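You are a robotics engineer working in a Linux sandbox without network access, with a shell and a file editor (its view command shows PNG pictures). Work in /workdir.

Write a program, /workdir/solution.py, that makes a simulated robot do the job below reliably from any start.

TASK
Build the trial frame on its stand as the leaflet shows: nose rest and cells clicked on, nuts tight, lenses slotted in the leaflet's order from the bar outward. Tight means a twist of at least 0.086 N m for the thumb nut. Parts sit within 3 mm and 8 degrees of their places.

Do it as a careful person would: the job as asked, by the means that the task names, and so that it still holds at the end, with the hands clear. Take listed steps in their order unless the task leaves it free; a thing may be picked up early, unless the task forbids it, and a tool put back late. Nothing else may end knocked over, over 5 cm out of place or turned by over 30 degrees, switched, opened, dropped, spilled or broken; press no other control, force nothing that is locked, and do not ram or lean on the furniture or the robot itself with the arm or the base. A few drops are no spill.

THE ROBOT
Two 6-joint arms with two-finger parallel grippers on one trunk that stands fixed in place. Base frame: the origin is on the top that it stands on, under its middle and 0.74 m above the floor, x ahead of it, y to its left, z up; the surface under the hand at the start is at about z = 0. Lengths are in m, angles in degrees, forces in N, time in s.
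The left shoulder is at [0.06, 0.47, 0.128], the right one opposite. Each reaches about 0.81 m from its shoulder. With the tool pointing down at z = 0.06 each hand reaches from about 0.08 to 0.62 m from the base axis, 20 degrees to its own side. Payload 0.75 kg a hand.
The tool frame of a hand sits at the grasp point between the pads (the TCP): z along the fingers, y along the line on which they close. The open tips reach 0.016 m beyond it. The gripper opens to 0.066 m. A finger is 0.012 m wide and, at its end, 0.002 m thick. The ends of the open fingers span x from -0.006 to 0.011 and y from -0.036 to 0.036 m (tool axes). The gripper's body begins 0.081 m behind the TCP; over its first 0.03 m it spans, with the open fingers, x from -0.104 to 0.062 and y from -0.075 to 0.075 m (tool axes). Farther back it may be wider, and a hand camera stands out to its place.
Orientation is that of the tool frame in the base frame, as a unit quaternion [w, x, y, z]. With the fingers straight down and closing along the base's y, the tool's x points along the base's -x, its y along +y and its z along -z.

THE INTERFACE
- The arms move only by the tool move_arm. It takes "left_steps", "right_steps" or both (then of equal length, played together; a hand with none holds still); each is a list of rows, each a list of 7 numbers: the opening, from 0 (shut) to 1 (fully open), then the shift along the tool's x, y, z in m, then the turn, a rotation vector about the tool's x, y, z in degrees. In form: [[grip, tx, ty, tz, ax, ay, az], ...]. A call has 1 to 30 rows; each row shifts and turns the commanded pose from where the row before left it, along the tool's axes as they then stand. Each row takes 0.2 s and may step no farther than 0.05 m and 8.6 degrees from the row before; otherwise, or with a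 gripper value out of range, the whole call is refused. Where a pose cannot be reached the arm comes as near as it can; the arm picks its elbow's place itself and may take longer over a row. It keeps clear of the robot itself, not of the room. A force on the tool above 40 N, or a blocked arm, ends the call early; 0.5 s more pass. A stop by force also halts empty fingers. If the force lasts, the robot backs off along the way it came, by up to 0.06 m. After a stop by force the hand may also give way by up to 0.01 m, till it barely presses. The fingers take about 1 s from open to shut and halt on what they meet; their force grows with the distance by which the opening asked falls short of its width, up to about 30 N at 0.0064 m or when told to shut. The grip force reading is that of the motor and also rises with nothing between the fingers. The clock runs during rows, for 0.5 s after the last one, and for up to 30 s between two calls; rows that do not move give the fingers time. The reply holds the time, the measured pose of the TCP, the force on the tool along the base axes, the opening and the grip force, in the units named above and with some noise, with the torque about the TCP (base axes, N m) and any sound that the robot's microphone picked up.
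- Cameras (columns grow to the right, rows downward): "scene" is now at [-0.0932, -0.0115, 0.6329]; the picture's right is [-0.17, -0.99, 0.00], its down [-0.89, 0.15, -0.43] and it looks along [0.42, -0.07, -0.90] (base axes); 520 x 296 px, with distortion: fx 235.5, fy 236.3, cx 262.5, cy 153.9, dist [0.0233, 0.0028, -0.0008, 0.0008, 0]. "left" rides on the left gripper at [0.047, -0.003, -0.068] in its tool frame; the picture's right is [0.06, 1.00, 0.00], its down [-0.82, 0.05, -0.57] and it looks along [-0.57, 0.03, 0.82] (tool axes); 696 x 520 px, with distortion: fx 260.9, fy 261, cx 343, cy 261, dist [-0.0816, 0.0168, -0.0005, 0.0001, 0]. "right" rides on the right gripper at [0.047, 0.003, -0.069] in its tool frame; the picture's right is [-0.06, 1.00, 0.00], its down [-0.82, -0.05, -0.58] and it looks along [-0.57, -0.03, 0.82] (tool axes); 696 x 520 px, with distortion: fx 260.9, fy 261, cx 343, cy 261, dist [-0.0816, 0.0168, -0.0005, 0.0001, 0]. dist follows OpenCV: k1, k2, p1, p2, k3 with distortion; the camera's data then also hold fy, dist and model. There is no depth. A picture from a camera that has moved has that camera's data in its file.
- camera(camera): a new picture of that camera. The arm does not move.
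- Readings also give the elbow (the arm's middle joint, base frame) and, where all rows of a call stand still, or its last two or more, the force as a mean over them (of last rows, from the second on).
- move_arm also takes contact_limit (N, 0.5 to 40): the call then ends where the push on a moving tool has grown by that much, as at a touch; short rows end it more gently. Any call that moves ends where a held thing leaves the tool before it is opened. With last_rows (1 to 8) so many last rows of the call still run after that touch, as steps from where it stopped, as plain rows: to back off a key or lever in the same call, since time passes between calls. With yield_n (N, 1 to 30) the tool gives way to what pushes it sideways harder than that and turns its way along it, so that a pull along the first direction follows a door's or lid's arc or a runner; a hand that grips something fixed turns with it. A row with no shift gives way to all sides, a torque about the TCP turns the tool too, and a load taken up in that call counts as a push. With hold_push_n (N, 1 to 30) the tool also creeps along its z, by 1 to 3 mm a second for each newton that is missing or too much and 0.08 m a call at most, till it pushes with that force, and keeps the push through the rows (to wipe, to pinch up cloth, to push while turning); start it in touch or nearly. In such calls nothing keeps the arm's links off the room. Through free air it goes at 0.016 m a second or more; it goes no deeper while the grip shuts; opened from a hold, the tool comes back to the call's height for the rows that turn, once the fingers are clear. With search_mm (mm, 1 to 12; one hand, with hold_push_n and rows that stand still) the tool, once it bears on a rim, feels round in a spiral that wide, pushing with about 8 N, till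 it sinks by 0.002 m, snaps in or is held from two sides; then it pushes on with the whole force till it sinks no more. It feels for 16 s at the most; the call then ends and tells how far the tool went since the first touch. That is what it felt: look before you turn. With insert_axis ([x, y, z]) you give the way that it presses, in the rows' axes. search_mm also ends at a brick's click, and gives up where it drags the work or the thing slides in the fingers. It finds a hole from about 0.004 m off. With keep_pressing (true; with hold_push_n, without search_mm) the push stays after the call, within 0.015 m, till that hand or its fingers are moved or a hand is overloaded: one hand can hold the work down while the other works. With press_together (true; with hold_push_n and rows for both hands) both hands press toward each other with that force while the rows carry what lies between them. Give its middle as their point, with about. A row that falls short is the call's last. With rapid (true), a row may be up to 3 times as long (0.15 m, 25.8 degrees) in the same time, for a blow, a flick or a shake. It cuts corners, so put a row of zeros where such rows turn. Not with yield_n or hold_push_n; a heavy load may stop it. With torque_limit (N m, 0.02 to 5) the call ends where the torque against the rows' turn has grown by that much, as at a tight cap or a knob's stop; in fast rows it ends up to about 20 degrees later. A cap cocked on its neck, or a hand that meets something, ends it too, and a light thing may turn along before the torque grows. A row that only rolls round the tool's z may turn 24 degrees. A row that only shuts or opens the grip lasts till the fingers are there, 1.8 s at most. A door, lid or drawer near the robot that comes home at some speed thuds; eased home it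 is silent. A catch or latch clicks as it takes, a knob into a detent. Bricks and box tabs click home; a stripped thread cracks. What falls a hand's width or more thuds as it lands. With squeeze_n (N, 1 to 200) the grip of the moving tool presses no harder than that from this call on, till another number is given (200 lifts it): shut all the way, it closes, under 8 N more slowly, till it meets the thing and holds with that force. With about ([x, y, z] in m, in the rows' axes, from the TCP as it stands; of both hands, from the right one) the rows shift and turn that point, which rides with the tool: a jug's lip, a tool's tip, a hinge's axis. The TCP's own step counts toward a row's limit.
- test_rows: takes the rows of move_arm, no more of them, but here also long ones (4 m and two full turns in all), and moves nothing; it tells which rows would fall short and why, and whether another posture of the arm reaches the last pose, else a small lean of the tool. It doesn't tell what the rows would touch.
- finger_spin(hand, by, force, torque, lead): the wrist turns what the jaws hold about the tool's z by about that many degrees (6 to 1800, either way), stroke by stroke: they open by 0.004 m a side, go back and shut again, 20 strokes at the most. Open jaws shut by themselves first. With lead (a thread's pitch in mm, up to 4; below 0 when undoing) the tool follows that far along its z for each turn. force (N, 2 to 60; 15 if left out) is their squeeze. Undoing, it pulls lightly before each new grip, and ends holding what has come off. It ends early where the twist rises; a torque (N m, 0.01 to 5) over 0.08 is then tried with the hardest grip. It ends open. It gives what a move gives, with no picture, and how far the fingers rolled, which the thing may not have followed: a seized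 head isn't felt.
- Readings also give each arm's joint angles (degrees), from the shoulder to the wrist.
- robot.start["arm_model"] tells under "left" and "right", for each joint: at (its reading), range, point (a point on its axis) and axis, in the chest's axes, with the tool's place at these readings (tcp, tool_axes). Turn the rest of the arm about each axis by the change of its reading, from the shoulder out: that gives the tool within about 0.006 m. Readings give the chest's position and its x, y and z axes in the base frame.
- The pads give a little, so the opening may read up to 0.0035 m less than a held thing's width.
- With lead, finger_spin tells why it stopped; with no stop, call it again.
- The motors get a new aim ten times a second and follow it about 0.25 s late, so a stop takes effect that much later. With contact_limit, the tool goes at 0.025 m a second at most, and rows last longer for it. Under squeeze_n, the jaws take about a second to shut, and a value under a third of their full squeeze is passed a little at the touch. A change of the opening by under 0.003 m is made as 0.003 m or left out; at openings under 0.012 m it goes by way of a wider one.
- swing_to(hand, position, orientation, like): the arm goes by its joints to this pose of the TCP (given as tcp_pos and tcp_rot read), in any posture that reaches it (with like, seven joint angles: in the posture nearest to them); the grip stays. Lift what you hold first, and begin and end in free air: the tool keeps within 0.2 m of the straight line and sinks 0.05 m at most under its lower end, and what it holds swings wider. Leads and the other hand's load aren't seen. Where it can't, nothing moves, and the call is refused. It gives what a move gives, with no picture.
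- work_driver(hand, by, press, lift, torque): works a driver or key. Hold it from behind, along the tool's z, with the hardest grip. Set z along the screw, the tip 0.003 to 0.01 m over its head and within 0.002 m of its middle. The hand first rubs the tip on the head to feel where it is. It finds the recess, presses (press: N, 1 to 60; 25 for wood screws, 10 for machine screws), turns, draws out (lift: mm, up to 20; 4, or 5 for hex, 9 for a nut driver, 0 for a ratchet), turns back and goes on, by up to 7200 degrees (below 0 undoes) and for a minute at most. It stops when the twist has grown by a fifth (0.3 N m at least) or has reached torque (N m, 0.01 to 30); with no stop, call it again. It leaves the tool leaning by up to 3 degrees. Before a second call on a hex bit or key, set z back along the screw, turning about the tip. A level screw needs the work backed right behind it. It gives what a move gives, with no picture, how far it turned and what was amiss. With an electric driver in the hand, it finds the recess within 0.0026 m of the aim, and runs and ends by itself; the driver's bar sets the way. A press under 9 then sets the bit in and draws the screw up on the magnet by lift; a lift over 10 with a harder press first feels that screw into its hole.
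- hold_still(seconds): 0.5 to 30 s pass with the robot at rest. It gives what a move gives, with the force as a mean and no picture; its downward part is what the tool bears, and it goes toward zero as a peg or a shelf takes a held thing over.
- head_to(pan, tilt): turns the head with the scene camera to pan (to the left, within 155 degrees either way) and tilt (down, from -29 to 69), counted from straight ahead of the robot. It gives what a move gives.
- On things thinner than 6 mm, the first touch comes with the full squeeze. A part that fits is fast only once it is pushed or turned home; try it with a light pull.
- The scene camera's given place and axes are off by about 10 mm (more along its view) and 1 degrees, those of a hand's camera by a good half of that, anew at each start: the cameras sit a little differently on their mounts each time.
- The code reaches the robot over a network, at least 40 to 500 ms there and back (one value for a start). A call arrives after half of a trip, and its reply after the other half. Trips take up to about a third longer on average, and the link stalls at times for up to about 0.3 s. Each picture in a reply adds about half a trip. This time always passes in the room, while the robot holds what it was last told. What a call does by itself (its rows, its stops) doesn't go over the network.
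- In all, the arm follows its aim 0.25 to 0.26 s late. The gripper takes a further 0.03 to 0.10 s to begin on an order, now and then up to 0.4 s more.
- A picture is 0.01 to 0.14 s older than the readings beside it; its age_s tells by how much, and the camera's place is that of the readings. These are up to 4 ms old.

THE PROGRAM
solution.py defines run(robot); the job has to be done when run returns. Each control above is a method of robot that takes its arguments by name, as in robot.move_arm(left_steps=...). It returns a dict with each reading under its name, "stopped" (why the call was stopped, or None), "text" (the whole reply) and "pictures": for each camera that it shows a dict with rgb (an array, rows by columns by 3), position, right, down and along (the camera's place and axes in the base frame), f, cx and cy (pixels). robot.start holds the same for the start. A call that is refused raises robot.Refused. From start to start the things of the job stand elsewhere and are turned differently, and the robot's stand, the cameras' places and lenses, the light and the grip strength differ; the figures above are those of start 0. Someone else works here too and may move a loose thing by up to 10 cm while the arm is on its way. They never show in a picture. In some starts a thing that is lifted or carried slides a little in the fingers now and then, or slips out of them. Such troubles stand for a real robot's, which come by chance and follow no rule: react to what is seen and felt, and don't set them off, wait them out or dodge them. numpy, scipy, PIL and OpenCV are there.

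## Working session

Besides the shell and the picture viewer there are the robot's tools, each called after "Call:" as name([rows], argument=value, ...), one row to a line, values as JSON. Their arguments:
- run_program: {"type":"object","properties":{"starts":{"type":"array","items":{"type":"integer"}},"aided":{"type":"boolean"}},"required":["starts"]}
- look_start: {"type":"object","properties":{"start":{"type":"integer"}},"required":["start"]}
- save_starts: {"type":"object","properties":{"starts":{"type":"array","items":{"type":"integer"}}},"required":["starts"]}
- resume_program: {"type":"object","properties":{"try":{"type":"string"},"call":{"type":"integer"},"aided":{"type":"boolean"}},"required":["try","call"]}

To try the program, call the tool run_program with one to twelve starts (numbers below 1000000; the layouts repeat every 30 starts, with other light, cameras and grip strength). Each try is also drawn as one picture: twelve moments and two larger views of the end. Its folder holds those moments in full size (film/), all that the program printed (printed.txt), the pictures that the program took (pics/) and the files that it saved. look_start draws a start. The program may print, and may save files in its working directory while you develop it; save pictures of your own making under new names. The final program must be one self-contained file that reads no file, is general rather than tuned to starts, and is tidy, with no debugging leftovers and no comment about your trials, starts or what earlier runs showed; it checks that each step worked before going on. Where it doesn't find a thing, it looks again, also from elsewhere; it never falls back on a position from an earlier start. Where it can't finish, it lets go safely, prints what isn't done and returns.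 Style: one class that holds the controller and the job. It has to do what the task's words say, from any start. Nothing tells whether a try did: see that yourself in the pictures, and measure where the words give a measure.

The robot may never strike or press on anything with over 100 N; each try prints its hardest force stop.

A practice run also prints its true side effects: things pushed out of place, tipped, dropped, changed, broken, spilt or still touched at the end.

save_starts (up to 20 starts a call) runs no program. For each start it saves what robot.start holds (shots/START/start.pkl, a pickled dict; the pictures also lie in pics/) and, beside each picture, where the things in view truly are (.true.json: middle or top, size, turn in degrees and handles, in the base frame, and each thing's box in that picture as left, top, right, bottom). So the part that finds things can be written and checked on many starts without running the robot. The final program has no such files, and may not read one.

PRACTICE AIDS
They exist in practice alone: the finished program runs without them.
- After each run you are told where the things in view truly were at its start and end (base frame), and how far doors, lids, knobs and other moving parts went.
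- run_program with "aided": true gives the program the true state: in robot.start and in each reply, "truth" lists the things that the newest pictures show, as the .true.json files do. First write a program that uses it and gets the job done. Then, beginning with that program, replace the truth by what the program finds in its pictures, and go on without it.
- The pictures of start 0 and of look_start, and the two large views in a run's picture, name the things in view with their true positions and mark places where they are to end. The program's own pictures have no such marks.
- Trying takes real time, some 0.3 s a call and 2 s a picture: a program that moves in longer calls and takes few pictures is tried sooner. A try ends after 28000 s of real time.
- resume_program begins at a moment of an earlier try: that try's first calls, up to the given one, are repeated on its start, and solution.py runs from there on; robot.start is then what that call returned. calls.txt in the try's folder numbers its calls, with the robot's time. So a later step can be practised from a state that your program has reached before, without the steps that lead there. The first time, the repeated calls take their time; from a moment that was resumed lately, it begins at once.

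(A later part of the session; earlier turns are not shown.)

```bash
cd /workdir && cat src/c_vision.py; cat my/q63.py; cat my/try63.py; cat my/q64.py
```

```text
# ---------------------------------------------------------------------------
# Pictures, and the fitting of shapes to the edges seen in them.
# ---------------------------------------------------------------------------

# Direction of each paint in the plane of log colour ratios, the leeway of that
# direction, and the least and most strength of the colour.
PAINTS = {'teal': (161, 14, 0.22, 9), 'wood': (9, 14, 0.16, 0.85), 'orange': (-7, 12, 0.6, 9),
          'brass': (17, 9, 0.72, 9), 'red': (-25, 16, 0.35, 9), 'blue': (186, 13, 0.3, 9),
          'yellow': (16, 9, 0.72, 9), 'green': (110, 38, 0.17, 9)}


def ramp(x, low, high):
    return np.clip((x - low) / (high - low), 0, 1)


def colour_ratios(image):
    r, g, b = np.moveaxis(np.log(image + 8), -1, 0)
    return r - b, g - (r + b) / 2


def grey_level(rgb):
    """The colour that the grey bench top has in a picture."""
    pixels = cv2.resize(np.float32(rgb), None, fx=0.25, fy=0.25, interpolation=cv2.INTER_AREA).reshape(-1, 3)
    warm, green = colour_ratios(pixels)
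    lit, middle = pixels.mean(1) > 60, (0.0, 0.04)
    for reach in (0.25, 0.15, 0.08):
        near = lit & (np.hypot(warm - middle[0], green - middle[1]) < reach)
        if near.sum() < 50:
            return np.full(3, 140.0)
        middle = np.median(warm[near]), np.median(green[near])
    return np.median(pixels[near], 0)


def make_view(picture, white):
    """A picture of a hand camera, with the maps that the fitting needs."""
    raw = cv2.GaussianBlur(np.float32(picture['rgb']), (0, 0), 0.6)
    image = raw * np.float32(130 / white)
    grey = image.mean(2, keepdims=True)
    vivid = grey + 1.6 * (image - grey)
    warm, green = colour_ratios(image)
    return SimpleNamespace(
        focal=np.array([picture['f'], picture.get('fy', picture['f'])]),
        centre=np.array([picture['cx'], picture['cy']]), dist=np.array(picture.get('dist', np.zeros(5)), float),
        size=np.array(image.shape[1::-1]), grey=grey[..., 0], paints={}, pose=np.eye(4),
        slope_x=cv2.Scharr(vivid, -1, 1, 0, scale=1 / 32), slope_y=cv2.Scharr(vivid, -1, 0, 1, scale=1 / 32),
        hue=np.degrees(np.arctan2(green, warm)), strength=np.hypot(warm, green),
        glare=ramp(raw[..., 0], 238, 250) * ramp(raw[..., 1], 205, 230), clear=np.ones(raw.shape[:2], np.float32))


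def paint(view, name):
    """For each pixel, how well it agrees with a material (0 to 1)."""
    if name not in view.paints:
        if name in PAINTS:
            hue, leeway, least, most = PAINTS[name]
            leeway = leeway + 20 * ramp(view.grey, 24, 10)
            out = (ramp(np.abs(wrap(view.hue - hue)), 1.5 * leeway, 0.7 * leeway)
                   * ramp(view.strength, 0.6 * least, 1.2 * least) * ramp(view.strength, 1.2 * most, 0.9 * most))
        elif name in ('dark', 'black'):
            out = ramp(view.grey, 105, 65) * ramp(view.strength, 0.6, 0.35)
        elif name in ('pale', 'white'):
            out = ramp(view.grey, 50, 90) * ramp(view.strength, 0.42, 0.25)
        else:
            out = ramp(view.strength, 0.7, 0.3)
        view.paints[name] = np.float32(np.maximum(out, 0.8 * view.glare) if name in ('brass', 'steel') else out)
    return view.paints[name]


def project(view, points):
    """Pixels of points that are given in the camera's frame."""
    z = np.maximum(points[..., 2], 5.0)
    x, y = np.clip(points[..., 0] / z, -3, 3), np.clip(points[..., 1] / z, -3, 3)
    k1, k2, p1, p2, k3 = view.dist
    r2 = x * x + y * y
    gain = 1 + r2 * (k1 + r2 * (k2 + r2 * k3))
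    return np.stack([x * gain + 2 * p1 * x * y + p2 * (r2 + 2 * x * x),
                     y * gain + 2 * p2 * x * y + p1 * (r2 + 2 * y * y)], -1) * view.focal + view.centre


def pixels_of(view, points):
    """Pixels of points that are given in the room's frame."""
    return project(view, carry(inv(view.pose), points))


def sample(image, pixels):
    """Values of a map at pixels; they are zero beyond its border."""
    if pixels.size == 0:
        return np.zeros(pixels.shape[:-1] + image.shape[2:], np.float32)
    flat = np.ascontiguousarray(pixels, np.float32).reshape(-1, pixels.shape[-2], 2)
    return cv2.remap(image, flat, None, cv2.INTER_LINEAR).reshape(pixels.shape[:-1] + image.shape[2:])


def mask_out(view, solids):
    """Mark as not clear the picture's border and what convex solids (in the camera's frame) cover."""
    mask = np.ones(view.grey.shape, np.uint8)
    mask[1:-1, 1:-1] = 0
    for corners in solids:
        points = np.vstack([t * corners[:, None] + (1 - t) * corners for t in (0.25, 0.5)]).reshape(-1, 3)
        points = points[points[:, 2] > 5]
        if len(points) > 2:
            cv2.fillConvexPoly(mask, cv2.convexHull(project(view, points).round().astype(np.int32)), 1)
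    view.clear = np.float32(1 - cv2.dilate(mask, np.ones((5, 5))))


def outline(view, shape, place, others=(), step=3.0):
    """The edge points of a shape that a view should show; all places are in the camera's frame."""
    eye = inv(place)[:3, 3]
    sight = eye - shape.point
    front1, front2 = np.sum(shape.n1 * sight, 1) > 0, np.sum(shape.n2 * sight, 1) > 0
    rim = front1 ^ front2
    k = np.flatnonzero(rim | (front1 & front2 & ~shape.smooth))
    seen = carry(place, shape.point[k])
    pixel = project(view, seen)
    along = (project(view, seen + 0.1 * shape.tangent[k] @ place[:3, :3].T) - pixel) * 10
    keep = ((shape.rank[k] < np.linalg.norm(along, axis=1) * shape.length[k] / step)
            & (sample(view.clear, pixel) > 0.5) & (seen[:, 2] > 15))
    for other, where in [(shape, place), *others]:
        back = inv(where)
        keep[keep] = ~hidden_by(other, back[:3, 3], carry(back, seen[keep]))
    k, seen, pixel = k[keep], seen[keep], pixel[keep]
    normal = unit(along[keep])[:, ::-1] * (1, -1)
    inward = project(view, seen + 0.1 * shape.inward[k] @ place[:3, :3].T) - pixel
    normal *= np.where(np.sum(normal * inward, 1) > 0, -1, 1)[:, None]
    # How the points move across their edges when the shape moves along and about its own axes.
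    slope = np.stack([np.sum((project(view, seen + 0.05 * axis) - pixel) * normal, 1) * 20
                      for axis in place[:3, :3].T], 1)
    return SimpleNamespace(pixel=pixel, normal=normal, rim=rim[k], material=shape.material[k], point=shape.point[k],
                           jacobian=np.c_[slope, np.cross(shape.point[k], slope) * RAD])


def find_edges(view, line, reach, count=5):
    """Look across each point of an outline for the strongest steps; gives their offsets and weights."""
    step = 0.5 if reach < 12 else 1.0
    s = np.arange(-reach - step, reach + 1.5 * step, step)
    n = np.float32(line.normal[:, None])
    at = line.pixel[:, None] + s[None, :, None] * n
    gx, gy = sample(view.slope_x, at), sample(view.slope_y, at)
    across = np.sum((gx * n[..., :1] + gy * n[..., 1:]) ** 2, 2)
    askew = np.sum(gx ** 2 + gy ** 2, 2) - across
    size = np.sqrt(across)
    left, mid, right, at = size[:, :-2], size[:, 1:-1], size[:, 2:], at[:, 1:-1]
    contrast = np.sqrt(np.maximum(across - 2 * askew, 0))[:, 1:-1] / (sample(view.grey, at) + 50)
    weight = contrast ** 2 / (contrast ** 2 + 0.045 ** 2) * ((mid >= left) & (mid > right))
    weight *= sample(view.clear, at) > 0.5
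    for m in np.unique(line.material):
        rows = line.material == m
        inner = sample(paint(view, MATERIALS[m]), at[rows] - 1.6 * n[rows])
        outer = sample(paint(view, MATERIALS[m]), at[rows] + 1.6 * n[rows])
        weight[rows] *= 0.08 + 0.92 * np.where(line.rim[rows, None], inner, np.sqrt(inner * outer))
    offset = s[1:-1] + step * np.clip((left - right) / (2 * (left + right - 2 * mid) - 1e-6), -0.5, 0.5)
    best = np.argsort(-weight, 1)[:, :count]
    return np.take_along_axis(offset, best, 1), np.take_along_axis(weight, best, 1)


def borne_out(offset, weight, shift, blur):
    """For each edge point, how well an edge in the picture bears it out (0 to 1)."""
    return (weight * np.exp(-0.5 * ((offset - shift[..., None]) / blur) ** 2)).max(-1)


def settle(offset, weight, jacobian, x, mean, stiffness, blurs):
    """Move x till the edge points lie on the edges found; gives x and the edges' information."""
    for blur in blurs:
        miss = offset - (jacobian @ x)[:, None]
        share = weight * np.exp(-0.5 * (miss / blur) ** 2)
        share /= (share.sum(1, keepdims=True) + 0.15) * max(1.2, blur) ** 2
        information = jacobian.T @ (jacobian * share.sum(1)[:, None])
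        force = jacobian.T @ np.sum(share * miss, 1) - stiffness @ (x - mean)
        x = x + np.linalg.solve(information + stiffness, force)
    return x, information


def align(sights, shape, prior, cov, leeway=12):
    """Fit a shape to the edges in one or more views, near a pose in the room with a covariance.

    Each sight is a view with the other shapes that may hide it there. The leeway bounds the search,
    in pixels. Gives the pose, the edges' information and pull there, and the share of them that was seen.
    """
    stiffness, place, reach = np.linalg.inv(cov), prior, None
    for turn in range(7):
        lines = [outline(view, shape, inv(view.pose) @ place, others) for view, others in sights]
        jacobian = np.vstack([line.jacobian for line in lines])
        if len(jacobian) < 12:
            return SimpleNamespace(place=prior, support=0.0, count=0, reach=0)
        if reach is None:
            doubt = np.linalg.inv(stiffness + jacobian.T @ jacobian * 2 / (len(jacobian) * leeway ** 2))
            widest = reach = np.clip(3 * np.sqrt(np.sum(jacobian @ doubt * jacobian, 1).mean()), 4, 45)
        found = [find_edges(view, line, reach) for (view, _), line in zip(sights, lines) if len(line.pixel)]
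        offset, weight = (np.vstack(column) for column in zip(*found))
        mean, blurs = twist(inv(place) @ prior), np.geomspace(max(1.3, reach / 6), max(0.9, reach / 16), 6)
        starts = np.zeros((1, 6))
        if turn == 0 and reach > 5:
            starts = np.random.default_rng(0).normal(size=(int(40 * reach), 6)) @ np.linalg.cholesky(doubt).T
            starts[0] = 0
            few = slice(None, None, 1 + len(jacobian) // 120)
            scores = borne_out(offset[few], weight[few], starts @ jacobian[few].T, blurs[0]).sum(1)
            starts = starts[np.argsort(-scores)[:6]]
        fits = [settle(offset, weight, jacobian, x, mean, stiffness, blurs) for x in starts]
        scores = [borne_out(offset, weight, jacobian @ x, blurs[-1]).sum()
                  - 0.5 * (x - mean) @ stiffness @ (x - mean) for x, _ in fits]
        x, information = fits[int(np.argmax(scores))]
        place = stepped(place, x)
        if reach <= 4 and np.abs(jacobian @ x).mean() < 0.5:
            break
        reach = max(4, reach / 3)
    seen = borne_out(offset, weight, jacobian @ x, 1.0)
    rim = np.concatenate([line.rim for line in lines])
    return SimpleNamespace(place=place, information=information, pull=stiffness @ (x - mean), lines=lines,
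                           count=len(seen), seen=seen, reach=widest, prior=prior,
                           support=np.average(seen, weights=np.where(rim, 1, 0.4)))


def level_grid(xs, ys, z):
    return np.stack(np.broadcast_arrays(xs[None, :], ys[:, None], z), -1)


def peaks(score, count, apart):
    """Rows and columns of the highest spots of a map that lie some way apart."""
    top = score >= cv2.dilate(score, np.ones((2 * apart + 1,) * 2, np.uint8))
    rows, columns = np.nonzero(top & (score > 0))
    best = np.argsort(-score[rows, columns])[:count]
    return list(zip(rows[best], columns[best]))


def plate_spots(view, material, half, count):
    """Poses at which a flat rectangle of a material may lie on the bench."""
    cell = 4.0
    xs, ys = np.arange(-20, 620, cell), np.arange(-520, 520, cell)
    pixels = pixels_of(view, level_grid(xs, ys, 8))
    clear = sample(view.clear, pixels)
    evidence = sample(paint(view, material), pixels) * clear
    near = np.arange(-42, 43) * cell
    yaws = np.arange(0, 90 if half[0] == half[1] else 180, 5)
    scores = []
    for yaw in yaws:
        out = (np.abs(level_grid(near, near, 0) @ rot((0, 0, yaw)))[..., :2] - half).max(-1)
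        inside, around = np.float32(out < 0), np.float32((out > 2) & (out < 18))
        scores.append(cv2.filter2D(evidence - 0.35 * clear, -1, inside, borderType=cv2.BORDER_CONSTANT)
                      - 1.5 * cv2.filter2D(evidence, -1, around, borderType=cv2.BORDER_CONSTANT))
    score = np.max(scores, 0) * np.float32(cell ** 2 / (4 * half[0] * half[1])) - np.float32(0.12)
    return [pose((xs[c], ys[r], 0), (0, 0, yaws[np.argmax([s[r, c] for s in scores])]))
            for r, c in peaks(score, count, 25)]


def upright_support(fit):
    """The share of a plate's posts and holders that a fit bears out."""
    upright = np.concatenate([line.point[:, 2] > 12 for line in fit.lines])
    return fit.seen[upright].sum() / (upright.sum() + 20)


def edge_maps(view, known):
    """How strong the edges of a view are in eight directions, apart from those along known outlines."""
    mask = np.zeros(view.grey.shape, np.uint8)
    for line in known:
        mask[tuple(line.pixel.round().astype(int).T[::-1])] = 1
    fresh = view.clear * (1 - 0.8 * cv2.dilate(mask, np.ones((3, 3))))
    xx, xy, yy = (np.sum(a * b, 2) / (view.grey + 50) ** 2 for a, b in (
        (view.slope_x, view.slope_x), (view.slope_x, view.slope_y), (view.slope_y, view.slope_y)))
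    maps = []
    for k in range(8):
        c, s = math.cos(k * math.pi / 8), math.sin(k * math.pi / 8)
        contrast = np.maximum(5 * (c * c * xx + 2 * c * s * xy + s * s * yy) - 4 * (xx + yy), 0)
        maps.append(cv2.GaussianBlur(np.float32(contrast / (contrast + 0.06 ** 2) * fresh), (0, 0), 1.0))
    return maps


def top_outline(shape, rest, count):
    """Some of the level edges that a resting shape shows from above: points, inward directions, materials."""
    point, tangent, inward = carry(rest, shape.point), *(v @ rest[:3, :3].T for v in (shape.tangent, shape.inward))
    up1, up2 = shape.n1 @ rest[2, :3] > 0.05, shape.n2 @ rest[2, :3] > 0.05
    k = np.flatnonzero((up1 ^ up2) & (np.abs(tangent[:, 2]) < 0.6))
    k = k[~hidden_by(shape, carry(inv(rest), 3000 * EZ), shape.point[k])]
    k = k[np.argsort(shape.rank[k] / shape.length[k])[:count]]
    across = unit(np.cross(tangent[k], EZ))
    return point[k], across * np.where(np.sum(across * inward[k], 1) < 0, -1, 1)[:, None], shape.material[k]


def sweep(views, edges, shape, rests, low, high, count):
    """The likeliest poses of a shape that lies on the bench or on a plate, between two corners."""
    cell, layer = 2.0, 4.0
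    pad = int(shape.radius / cell) + 3
    xs, ys = (np.arange(a - pad * cell, b + pad * cell, cell) for a, b in zip(low, high))
    middle = np.r_[(low + high) / 2, 0]

    @functools.cache
    def seen_from(level):
        pixels = [pixels_of(view, level_grid(xs, ys, level * layer)) for view in views]
        return pixels, 255 / np.maximum(sum(sample(view.clear, p) for view, p in zip(views, pixels)), 1)

    @functools.cache
    def evidence(level, channel):
        (pixels, scale), total = seen_from(level), 0
        for view, maps, p in zip(views, edges, pixels):
            if isinstance(channel, str):
                total += sample(paint(view, channel) * view.clear, p)
            else:
                dx, dy = np.diff(pixels_of(view, [middle, middle + rot((0, 0, 22.5 * channel)) @ EY]), axis=0)[0]
                total += sample(maps[round(math.atan2(dx, -dy) * 8 / math.pi) % 8], p)
        return np.uint16(total * scale)

    def mean_over(points, channels):
        total = np.zeros((len(ys) - 2 * pad, len(xs) - 2 * pad), np.uint16)
        for (x, y, level), channel in zip((points / (cell, cell, layer)).round().astype(int).tolist(), channels):
            total += evidence(level, channel)[pad + y:y - pad, pad + x:x - pad]
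        return total * np.float32(1 / 255 / len(points))

    found = []
    for rest in rests:
        point, inward, material = top_outline(shape, rest, 70)
        for yaw, level in itertools.product(np.linspace(0, 360, int(1.3 * shape.radius), False), (0, PLATE_TOP)):
            turn = turn_z(yaw, (0, 0, level))
            at, towards = carry(turn, point), inward @ turn[:3, :3].T
            channels = np.round(np.arctan2(towards[:, 1], towards[:, 0]) * 8 / math.pi).astype(int) % 8
            score = (mean_over(at, channels.tolist())
                     * mean_over((at + 1.5 * towards)[::3], [MATERIALS[m] for m in material[::3]]))
            found += [(score[r, c], pose((xs[c + pad], ys[r + pad], 0)) @ turn @ rest) for r, c in peaks(score, 3, 5)]
    best = []
    for _, place in sorted(found, key=lambda f: -f[0]):
        near = [b for b in best if np.linalg.norm(carry(b, shape.middle) - carry(place, shape.middle)) < 12]
        if len(near) < 6 and all(np.linalg.norm(gap(b, place)[3:]) > 25 for b in near):
            best.append(place)
        if len(best) == count:
            break
    return best


def merit(fit):
    """A fit's support, marked down where it rests on few edges."""
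    return fit.support * fit.count / (fit.count + 15)
# replay the held-lens tracking; errors of the ring's centre in x and of the middle in z
exec(open('dev.py').read())
if os.path.exists('my/try63.py') and os.environ.get('TRY'): exec(open('my/try63.py').read())
D=pickle.load(open('my/q62.pkl','rb')); part=int(sys.argv[1]); R=[]
for (run,s),g in itertools.groupby(D,key=lambda d:d[:2]):
    if s%2!=part: continue
    E={e['shot']:e for e in entries(run,s)}
    for _,_,name,seq in g:
        local,cov=seq[0]['local'],seq[0]['cov']; errs=[]
        for q in seq:
            B,arm=restore(E[q['shot']]); t=arm.load; B.cov[t.at]=0; B.cov[:,t.at]=0; t.local=local; B.cov[t.at,t.at]=cov
            if q['first']: B.loosen(t,CARRIED)
            v=B.snap(arm,pic(E[q['shot']])); B.track(v,t); local,cov=t.local,B.cov[t.at,t.at].copy()
            if q['true'] is not None:
                e=carry(q['tool']@local,t.shape.middle)-q['true'][0]; errs.append(e); R.append((run,s,name,q['shot'],e,angle_between(q['tool'][:3,2],-EZ)))
pickle.dump(R,open(f'my/q63_{part}.pkl','wb'))
import pickle,numpy as np,itertools
np.set_printoptions(precision=1,suppress=True,linewidth=200)
R=sum((pickle.load(open(f'my/q63_{k}.pkl','rb')) for k in (0,1)),[]); R=[r for r in R if abs(r[4][0])<10]
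X=np.array([r[4] for r in R]); print(len(X),'x',np.percentile(X[:,0],[1,5,25,50,75,95,99]),'z',np.percentile(X[:,2],[1,5,25,50,75,95,99]))
for k,g in itertools.groupby(R,key=lambda r:r[:3]):
    g=list(g)
    if max(abs(r[4][2]-1) for r in g)>3 or max(abs(r[4][0]) for r in g)>2.5: print(f'{k[0]}:{k[1]}',k[2][:3],f'#{g[0][3]} lean{g[-1][5]:.0f}',' '.join(f'{r[4][0]:.0f}/{r[4][2]:.0f}' for r in g),end=';  ')cat: my/try63.py: No such file or directory
```

```bash
cd /workdir && cat src/i_find.py; cat src/l_job.py src/m_run.py
```

```text
    # -- Finding the parts -----------------------------------------------------------------------

    def pivoted(self, view, thing):
        """The best fit of a held part that has pivoted about the pinch or rolled over between the fingers."""
        pinch, place = self.place_of(thing.parent) @ pose(BITE), self.place_of(thing)
        roll = 90 * thing.local[:3, :3] @ lengthwise(thing.shape)
        turns = [angle * EY for angle in range(-80, 81, 20) if angle] + [roll, -roll]
        return max((self.fit(view, thing, 20, pinch @ pose(turn=turn) @ inv(pinch) @ place, LEEWAY['held'])
                    for turn in turns), key=merit)

    def track(self, view, thing):
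        """Follow a part in a new view, where it was or near that; tells whether it shows."""
        spread = LEEWAY['edge on' if thing.kind == 'lens' and thing is view.arm.load else thing.state]
        least = FAINT if thing.kind == 'nut' and thing is view.arm.load else PLAIN
        near = self.fit(view, thing)
        far = self.fit(view, thing, 20, spread=spread) if merit(near) < 0.7 else near
        best = max(merit(near), merit(far))
        if spread is LEEWAY['held'] and best < 0.45 and thing.kind != 'nut':
            turned = self.pivoted(view, thing)
            if merit(turned) > max(0.42, best + 0.12) and turned.count > 1.5 * thing.shape.radius:
                self.shift_to(view, thing, turned, spread)
                return True
        if merit(near) > max(least, best - 0.08) and self.accept(view, thing, near, 25):
            return True
        if merit(far) < least + 0.05 or far.count < 1.5 * thing.shape.radius:
            return False
        self.loosen(thing, spread)
        self.accept(view, thing, far)
        if thing.done:
            # A part that was on its seat is still there, unless the view plainly says otherwise.
            goal = self.goal_of(thing)
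            firmness = np.linalg.inv(self.doubt(thing, SEATS[thing.kind].play, goal))
            self.fuse(thing, thing.base, SimpleNamespace(place=goal, information=firmness, pull=0 * firmness[0]), 0 * firmness, 25)
            view.pose = self.place_of(view.arm.camera)
        return True

    def look(self, arm, *things):
        """Take a picture and follow in it the plates, the hand's load and some parts; view.seen tells which show."""
        view = self.snap(arm)
        view.seen = self.track_plates(view)
        for thing in dict.fromkeys((arm.load, *things)):
            if thing in self.parts and thing.state != 'unseen' and self.track(view, thing):
                view.seen.append(thing)
        return view

    def look_at(self, target, distance, things=(), arms=None, **angles):
        """Look at a point with the handiest empty hand; gives None where none can."""
        target, options = np.array(target, float), []
        for arm in arms or [arm for arm in self.arms if arm.load is None]:
            found = self.viewpoint(arm, target, distance, **angles)
            if found:
                options.append((found[0] - 0.3 * SIDE[arm.name] * target[1], arm.name, arm, found[1]))
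        if not options:
            return None
        arm, q = min(options)[2:]
        if arm.load is None:
            arm.grip = 1.0
        self.travel(arm, q)
        return self.look(arm, *things)

    def look_around(self, target, distance, count):
        """Views of a point from several sides."""
        views, anchors, headings = [], [], list(range(-180, 180, 30))
        while len(views) < count:
            view = self.look_at(target, distance, tilts=(24, 12, 36, 0), headings=headings)
            if view is None:
                break
            views.append(view)
            plate = next((thing for thing in view.seen if thing in self.plates), None)
            anchors.append((plate, inv(self.place_of(plate)) @ view.pose))
            tool = self.place_of(view.arm)
            headings = [h for h in headings if abs(wrap(h + 90 - yaw_of(tool[:, 1:]))) > 70]
        for view, (plate, local) in zip(views, anchors):
            view.pose = self.place_of(plate) @ local
        return views

    def lay(self, thing, place):
        """Take a part to lie loose at about a place, and to go along with the plate that it is on.

        A lens in its holder faces the way that the holder does; it can only have rolled.
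        """
        middle = carry(place, thing.shape.middle)
        self.put(thing, next((plate for plate in self.plates if self.over(plate, middle)), None), place, 'loose')
        for home in self.homes_of(thing) if thing.kind == 'lens' else ():
            (x, _, z), shift = (inv(home) @ place)[:3, 2:].T
            if np.linalg.norm(shift) < 5:
                rolled = turn_y(math.degrees(math.atan2(x, z)), np.clip(shift, -1.5, 1.5) * EX)
                self.put(thing, self.lens_board, home @ rolled, 'slotted')
        self.loosen(thing, LYING[thing.state])

    def lose(self, thing):
        """Note that a part is not where it was."""
        if thing.state != 'unseen':
            thing.last_seen = carry(self.place_of(thing), thing.shape.middle)
            self.put(thing, None, self.place_of(thing), 'unseen')
        thing.examined = thing.done = False
        for arm in self.arms:
            if arm.load is thing:
                arm.load = None

    def search(self, things, middle, half):
        """Look over a square of the bench for parts: first on their holders or seats, then lying loose."""
        views = self.look_around((*middle, 15), 1.6 * half, 3)
        if not views:
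            return
        places = [(thing, home) for thing in things for home in self.homes_of(thing)]
        places += [(thing, self.goal_of(thing)) for thing in things if thing.fitted and thing.base.state != 'unseen']
        fits = [(thing, self.best_fit(views, thing, [place], (1.5, 1.5, 0.5, 2, 3, 2))) for thing, place in places]
        for thing, fit in sorted((f for f in fits if f[1]), key=lambda f: -merit(f[1])):
            if thing.state == 'unseen' and merit(fit) > PLAIN + 0.05 and self.vacant(thing, fit.place, 3):
                self.take_place(thing, fit.place)
                thing.examined = not thing.fitted
        for thing in things:
            if thing.state == 'unseen':
                fit = self.sweep_for(views, thing, middle - half, middle + half)
                if fit and merit(fit) > PLAIN:
                    self.lay(thing, fit.place)

    def goal_of(self, thing):
        """The pose in the room at which a part belongs. A side arm lies level, however the bar rolls in its pockets."""
        goal = self.place_of(thing.base) @ thing.goal
        if thing.kind == 'side arm':
            return pose(carry(goal, 8 * EZ) - 8 * EZ, self.place_of(self.stand)[:3, :3])
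        return goal

    def misfit(self, thing, place):
        """By how much a part at a place is off its seat: the shift where it meets the seat, and its turn."""
        seat = SEATS[thing.kind]
        key = pose(seat.keys.mean(0))
        off = inv(self.goal_of(thing) @ key) @ place @ key
        return off[:3, 3], np.linalg.norm(rotvec(off) * seat.heed)

    def captive(self, thing, place):
        """Whether a part at a place is a side arm that a nut keeps on its stud."""
        return (thing.nut is not None and thing.nut.state == 'placed'
                and np.linalg.norm(gap(place, self.goal_of(thing))[:3]) < 4)

    def in_seat(self, thing, place):
        """Whether a part at a place is on its seat, if not yet quite down."""
        if thing.base.state == 'unseen':
            return False
        (shift, turn), seat = self.misfit(thing, place), SEATS[thing.kind]
        return turn < 10 and np.linalg.norm(shift[:2]) < seat.stray and -4 < shift[2] < seat.entry - 2

    def take_place(self, thing, place):
        """Take a part to be where it has been seen."""
        if self.in_seat(thing, place) or self.captive(thing, place):
            self.put(thing, thing.base, place, 'placed')
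            self.loosen(thing, SEATS[thing.kind].play)
        else:
            self.lay(thing, place)
        thing.examined = True
        thing.done = thing.state == 'placed' and (thing.done if thing.kind in FASTENED else self.seated(thing))

    def refit(self, views, thing):
        """Correct from some views where a part on its seat is, and before that what it sits on."""
        if thing.state == 'placed':
            self.refit(views, thing.base)
            fit = self.fit_in(views, thing, self.place_of(thing), SEATS[thing.kind].play)
            if merit(fit) > PLAIN:
                thing.local = inv(self.place_of(thing.parent)) @ fit.place

    def seat_fit(self, views, thing):
        """The best fit of a part on or about its seat. One that was seen to sit well has the benefit of the doubt."""
        self.refit(views, thing.base)
        place, goal, middle = self.place_of(thing), self.goal_of(thing), pose(thing.shape.middle)
        starts = [place @ pose(shift) for shift in itertools.product((0,), (0, -7, 7), (0, 7))]
        starts += [place @ middle @ pose(turn=angle * lengthwise(thing.shape)) @ inv(middle) for angle in (-90, -45, 45, 90)]
        starts += [goal @ start for start in ASTRAY.get(thing.kind, ())]
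        rolls, benefit = (range(-32, 33, 8), 0.2) if thing.kind == 'lens' else ((0,), 0.07)
        home = max((self.fit_in(views, thing, goal @ turn_y(roll), SEATS[thing.kind].play) for roll in rolls), key=merit)
        best = max((self.fit_in(views, thing, start, LEEWAY['placed']) for start in starts), key=merit)
        return home if merit(home) + benefit * (thing.done and self.seated(thing, home.place)) > merit(best) else best

    def lying_fit(self, views, thing):
        """The best fit of a loose part about where it was. If that is in doubt, each way to lie there is tried."""
        place, middle = self.place_of(thing), carry(self.place_of(thing), thing.shape.middle)[:2]
        fits = [self.best_fit(views, thing, [place], UNSURE), self.sweep_for(views, thing, middle - 30, middle + 30)]
        fit = self.likeliest(thing, fits)
        if fit and (thing.kind == 'nut' or FAINT < merit(fit) < 0.46):
            middle = carry(fit.place, thing.shape.middle)
            foot = *middle[:2], self.floor_under(middle)
            places = [turn_z(yaw, foot) @ rest for rest in self.rests_of(thing) for yaw in range(0, 360, 24)]
            fit = self.likeliest(thing, [fit, self.best_fit(views, thing, places, UNSURE)])
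        return fit

    def examine(self, thing):
        """Look closely at a part from several sides and settle how it lies."""
        middle = carry(self.place_of(thing), thing.shape.middle)
        views = self.look_around(middle, 110 + 1.3 * thing.shape.radius, 3)
        fit = views and (self.seat_fit if thing.state == 'placed' else self.lying_fit)(views, thing)
        # The more has gone wrong with a part, the plainer it has to show.
        least = PLAIN + 0.05 * min(3, thing.impasses + len(thing.failed))
        if fit and merit(fit) > (FAINT if thing.done and self.in_seat(thing, fit.place) else least):
            self.take_place(thing, fit.place)
        else:
            self.lose(thing)
            thing.blanks.append(middle[:2])

    def find(self, thing):
        """Search for a part where it was last seen and then all over the bench."""
        spots = [(self.place_of(plate)[:2, 3], 170) for plate in self.plates]
        spots += [(np.array((x, y)), 150) for x in (150, 380) for y in (0, 240, -240)]
        near = self.homes_of(thing)[0][:2, 3] if thing.last_seen is None else thing.last_seen[:2]
        thing.blanks = []
        for middle, half in [(near, 130)] + sorted(spots, key=lambda spot: np.linalg.norm(spot[0] - near)):
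            self.search([thing], middle, half)
            if thing.state != 'unseen' and not thing.examined:
                self.examine(thing)
            if thing.state != 'unseen':
                return
        raise Setback(f'the {thing.name} is nowhere to be seen')

    def survey(self):
        """Look over the bench from high up till the stand and both boards have shown."""
        for x, y in (310, -200), (310, 200), (310, 0), (220, -260), (220, 260), (400, -100), (400, 100), (180, 0):
            if all(plate.examined for plate in self.plates) and all(arm.examined for arm in self.arms):
                return
            view = self.look_at((x, y, 0), 400, arms=[arm for arm in self.arms if not arm.examined], headings=(0,))
            if view:
                view.seen += self.find_plates(view, [p for p in self.plates if not p.examined and p not in view.seen])
                for node in view.seen + [view.arm] * bool(view.seen):
                    node.examined = True
        for plate in self.plates:
            if not plate.examined:
                raise Setback(f'the {plate.name} is nowhere to be seen')

    def get_bearings(self):
        """Calibrate the cameras, then find the stand, the boards, the leaflet and the parts."""
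        for arm in self.arms:
            for attempt in range(3):
                if self.calibrate(arm, None if attempt else self.robot.start['pictures'][arm.name]).support > 0.4:
                    break
                self.anchor(arm)
                self.set_grip(arm, 40 - 20 * attempt)
        self.survey()
        for arm in self.arms:
            side = SIDE[arm.name]
            view = self.look_at((540, 60 * side, 100), 400, arms=[arm], tilts=(50,), headings=(-20 * side,))
            leaflet = view and leaflet_pose(view)
            if leaflet is not None:
                self.leaflet = leaflet
                break
        for board, half in (self.parts_board, 180), (self.lens_board, 150):
            kept = [part for part in self.parts if HOMES[part.kind][0] == board.name]
            self.search(kept, self.place_of(board)[:2, 3], half)

    # -- The job ---------------------------------------------------------------------------------

    def add_parts(self):
        """The parts in the leaflet's order, each with the thing that it goes on and its pose there."""
        sides = (-1, 'left'), (1, 'right')
        bar = self.add_thing('bar', 'bar', self.stand, pose((0, -30, 76)))
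        self.add_thing('nose rest', 'nose rest', bar, pose())
        cells = {side: self.add_thing(word + ' cell', 'cell', bar, pose((32 * side, 0, 0))) for side, word in sides}
        arms = {side: self.add_thing(word + ' side arm', 'side arm', bar, pose((70 * side, 0, 0))) for side, word in sides}
        for side, word in sides:
            arms[side].nut = self.add_thing(word + ' nut', 'nut', bar, pose((70 * side, 0, 3)))
        for slot, side in itertools.product(range(3), cells):
            name = LENS_ORDER[side][slot] + ' lens'
            self.add_thing(name, name, cells[side], pose((0, SLOTS[slot], -36.3)))
        return self.things[len(self.plates):]

    def recover(self):
        """After a setback: let go of what is not held properly, and get the hands up and free."""
        for arm in self.arms:
            if arm.load and arm.opening < arm.bite - min(3, arm.bite / 2):
                self.lose(arm.load)
            if arm.load is None and 66 * arm.grip < arm.opening - 0.5:
                self.set_grip(arm, arm.opening + 8)
            path = self.rise(arm, arm.q)
            if len(path) > 1:
                self.move(arm, path, 12, learn=False)

    def attempt(self, step, *arguments):
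        """Do a step, and after a setback get the hands free again; tells whether the step went through."""
        self.heard = ''
        try:
            step(*arguments)
        except Setback as setback:
            self.trouble = str(setback)
            self.note('SETBACK', setback)
            self.recover()
            return False
        return True

    def review_load(self, arm):
        """Have another look at a part that did not show in the hand, against the bare bench."""
        thing = arm.load
        thing.reviews += 1
        self.over_bare_spot(arm)
        thing.examined = thing.reviews < 4 and thing in self.look(arm).seen
        if not thing.examined:
            self.set_aside(arm)

    def make_way(self, thing):
        """There is no way to a part's place: put it down anew, look again, or take a loose neighbour away."""
        def apart(part):
            return -depth_in(part.shape, carry(inv(self.place_of(part)) @ self.place_of(thing), thing.shape.hull), 40).max()

        thing.examined, thing.impasses = False, thing.impasses + 1
        if thing.state == 'held':
            self.set_aside(thing.parent)
        elif thing.impasses > 1:
            loose = [part for part in self.parts if part is not thing and part.state == 'loose' and part.kind != 'lens']
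            for part in sorted((part for part in loose if apart(part) < 40), key=apart):
                if not part.examined:
                    self.examine(part)
                if part.state == 'loose' and (ways := self.ways_to_pick(part)):
                    min(ways.values(), key=lambda way: way[0])[1]()
                    break

    def advance(self, thing):
        """Do the next thing that a part needs."""
        holder = next((arm for arm in self.arms if arm.load and arm.load is not thing), None)
        if not all(plate.examined for plate in self.plates):
            self.survey()
        elif holder and (thing.examined or thing.state != 'placed'):
            self.set_aside(holder)
        elif thing.state == 'unseen':
            self.find(thing)
        elif thing.state == 'held' and not thing.examined:
            self.review_load(thing.parent)
        elif not thing.examined:
            self.examine(thing)
        elif thing.state != 'placed':
            (self.plan(thing) or functools.partial(self.make_way, thing))()
        elif thing.kind == 'nut' and thing.run > 30:
            self.spin(thing, min(thing.run, 1100), NUT_WIDTH - 2.5)
        elif thing.kind == 'nut':
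            self.tighten(thing)
        elif thing.kind == 'bar' and thing.pushes < 5:
            self.reseat(thing)
        elif self.captive(thing, self.place_of(thing)):
            self.right_side_arm(thing)
        elif thing.kind == 'lens' or thing.pushes > (5 if self.seated(thing) else 1):
            self.lay(thing, self.place_of(thing))
        else:
            self.push_home(thing)

    def undone(self):
        return [part for part in self.parts if not (part.done and part.examined)]

    def work(self):
        """Go on with the first part that is not done; tells whether all got done within a fair number of steps."""
        while self.undone():
            thing = self.undone()[0]
            thing.steps += 1
            if thing.steps + 3 * thing.impasses > MOST_STEPS:
                return False
            self.attempt(self.advance, thing)
        return True

    def check_frame(self):
        """Look over the finished frame from several sides; a part that does not show in its seat is to be examined."""
        views = self.look_around(carry(self.place_of(self.stand), (0, -25, 60)), 170, 3)
        for part in self.parts:
            fit = views and self.seat_fit(views, part)
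            part.examined = bool(fit) and merit(fit) > FAINT and self.seated(part, fit.place)
            part.askew = part.kind == 'lens' and (not part.examined or abs(rotvec(inv(self.goal_of(part)) @ fit.place)[1]) > 12)
            self.note('final', part.name, part.examined, float(merit(fit)), fit.count, *self.misfit(part, fit.place), float(rotvec(inv(self.goal_of(part)) @ fit.place)[1]))

    def finish(self):
        """Stand the lenses' tabs upright and check the frame, till all is well or that has been tried thrice."""
        for _ in range(3):
            for cell, slots in itertools.product(self.parts[2:4], ((0, 1), (1, 2))):
                if any(lens.askew for lens in self.riders(cell)):
                    self.attempt(self.straighten, cell, slots) or self.attempt(self.straighten, cell, slots)
            self.attempt(self.check_frame)
            if not self.undone() and not any(part.askew for part in self.parts) or not self.work():
                return

    def build(self):
        """The whole job. Whatever comes of it, the hands end empty and clear, and what is not done is told."""
        if any(self.attempt(self.get_bearings) for _ in range(3)) and self.work():
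            self.finish()
        for arm in self.arms:
            for _ in range(2):
                if arm.load:
                    self.attempt(self.set_aside, arm)
        for arm in self.arms:
            self.attempt(self.park, arm)
        if self.undone():
            print('Not done:', ', '.join(part.name for part in self.undone()) + '. Last trouble:', self.trouble)


def run(robot):
    FrameBuilder(robot).build()
```

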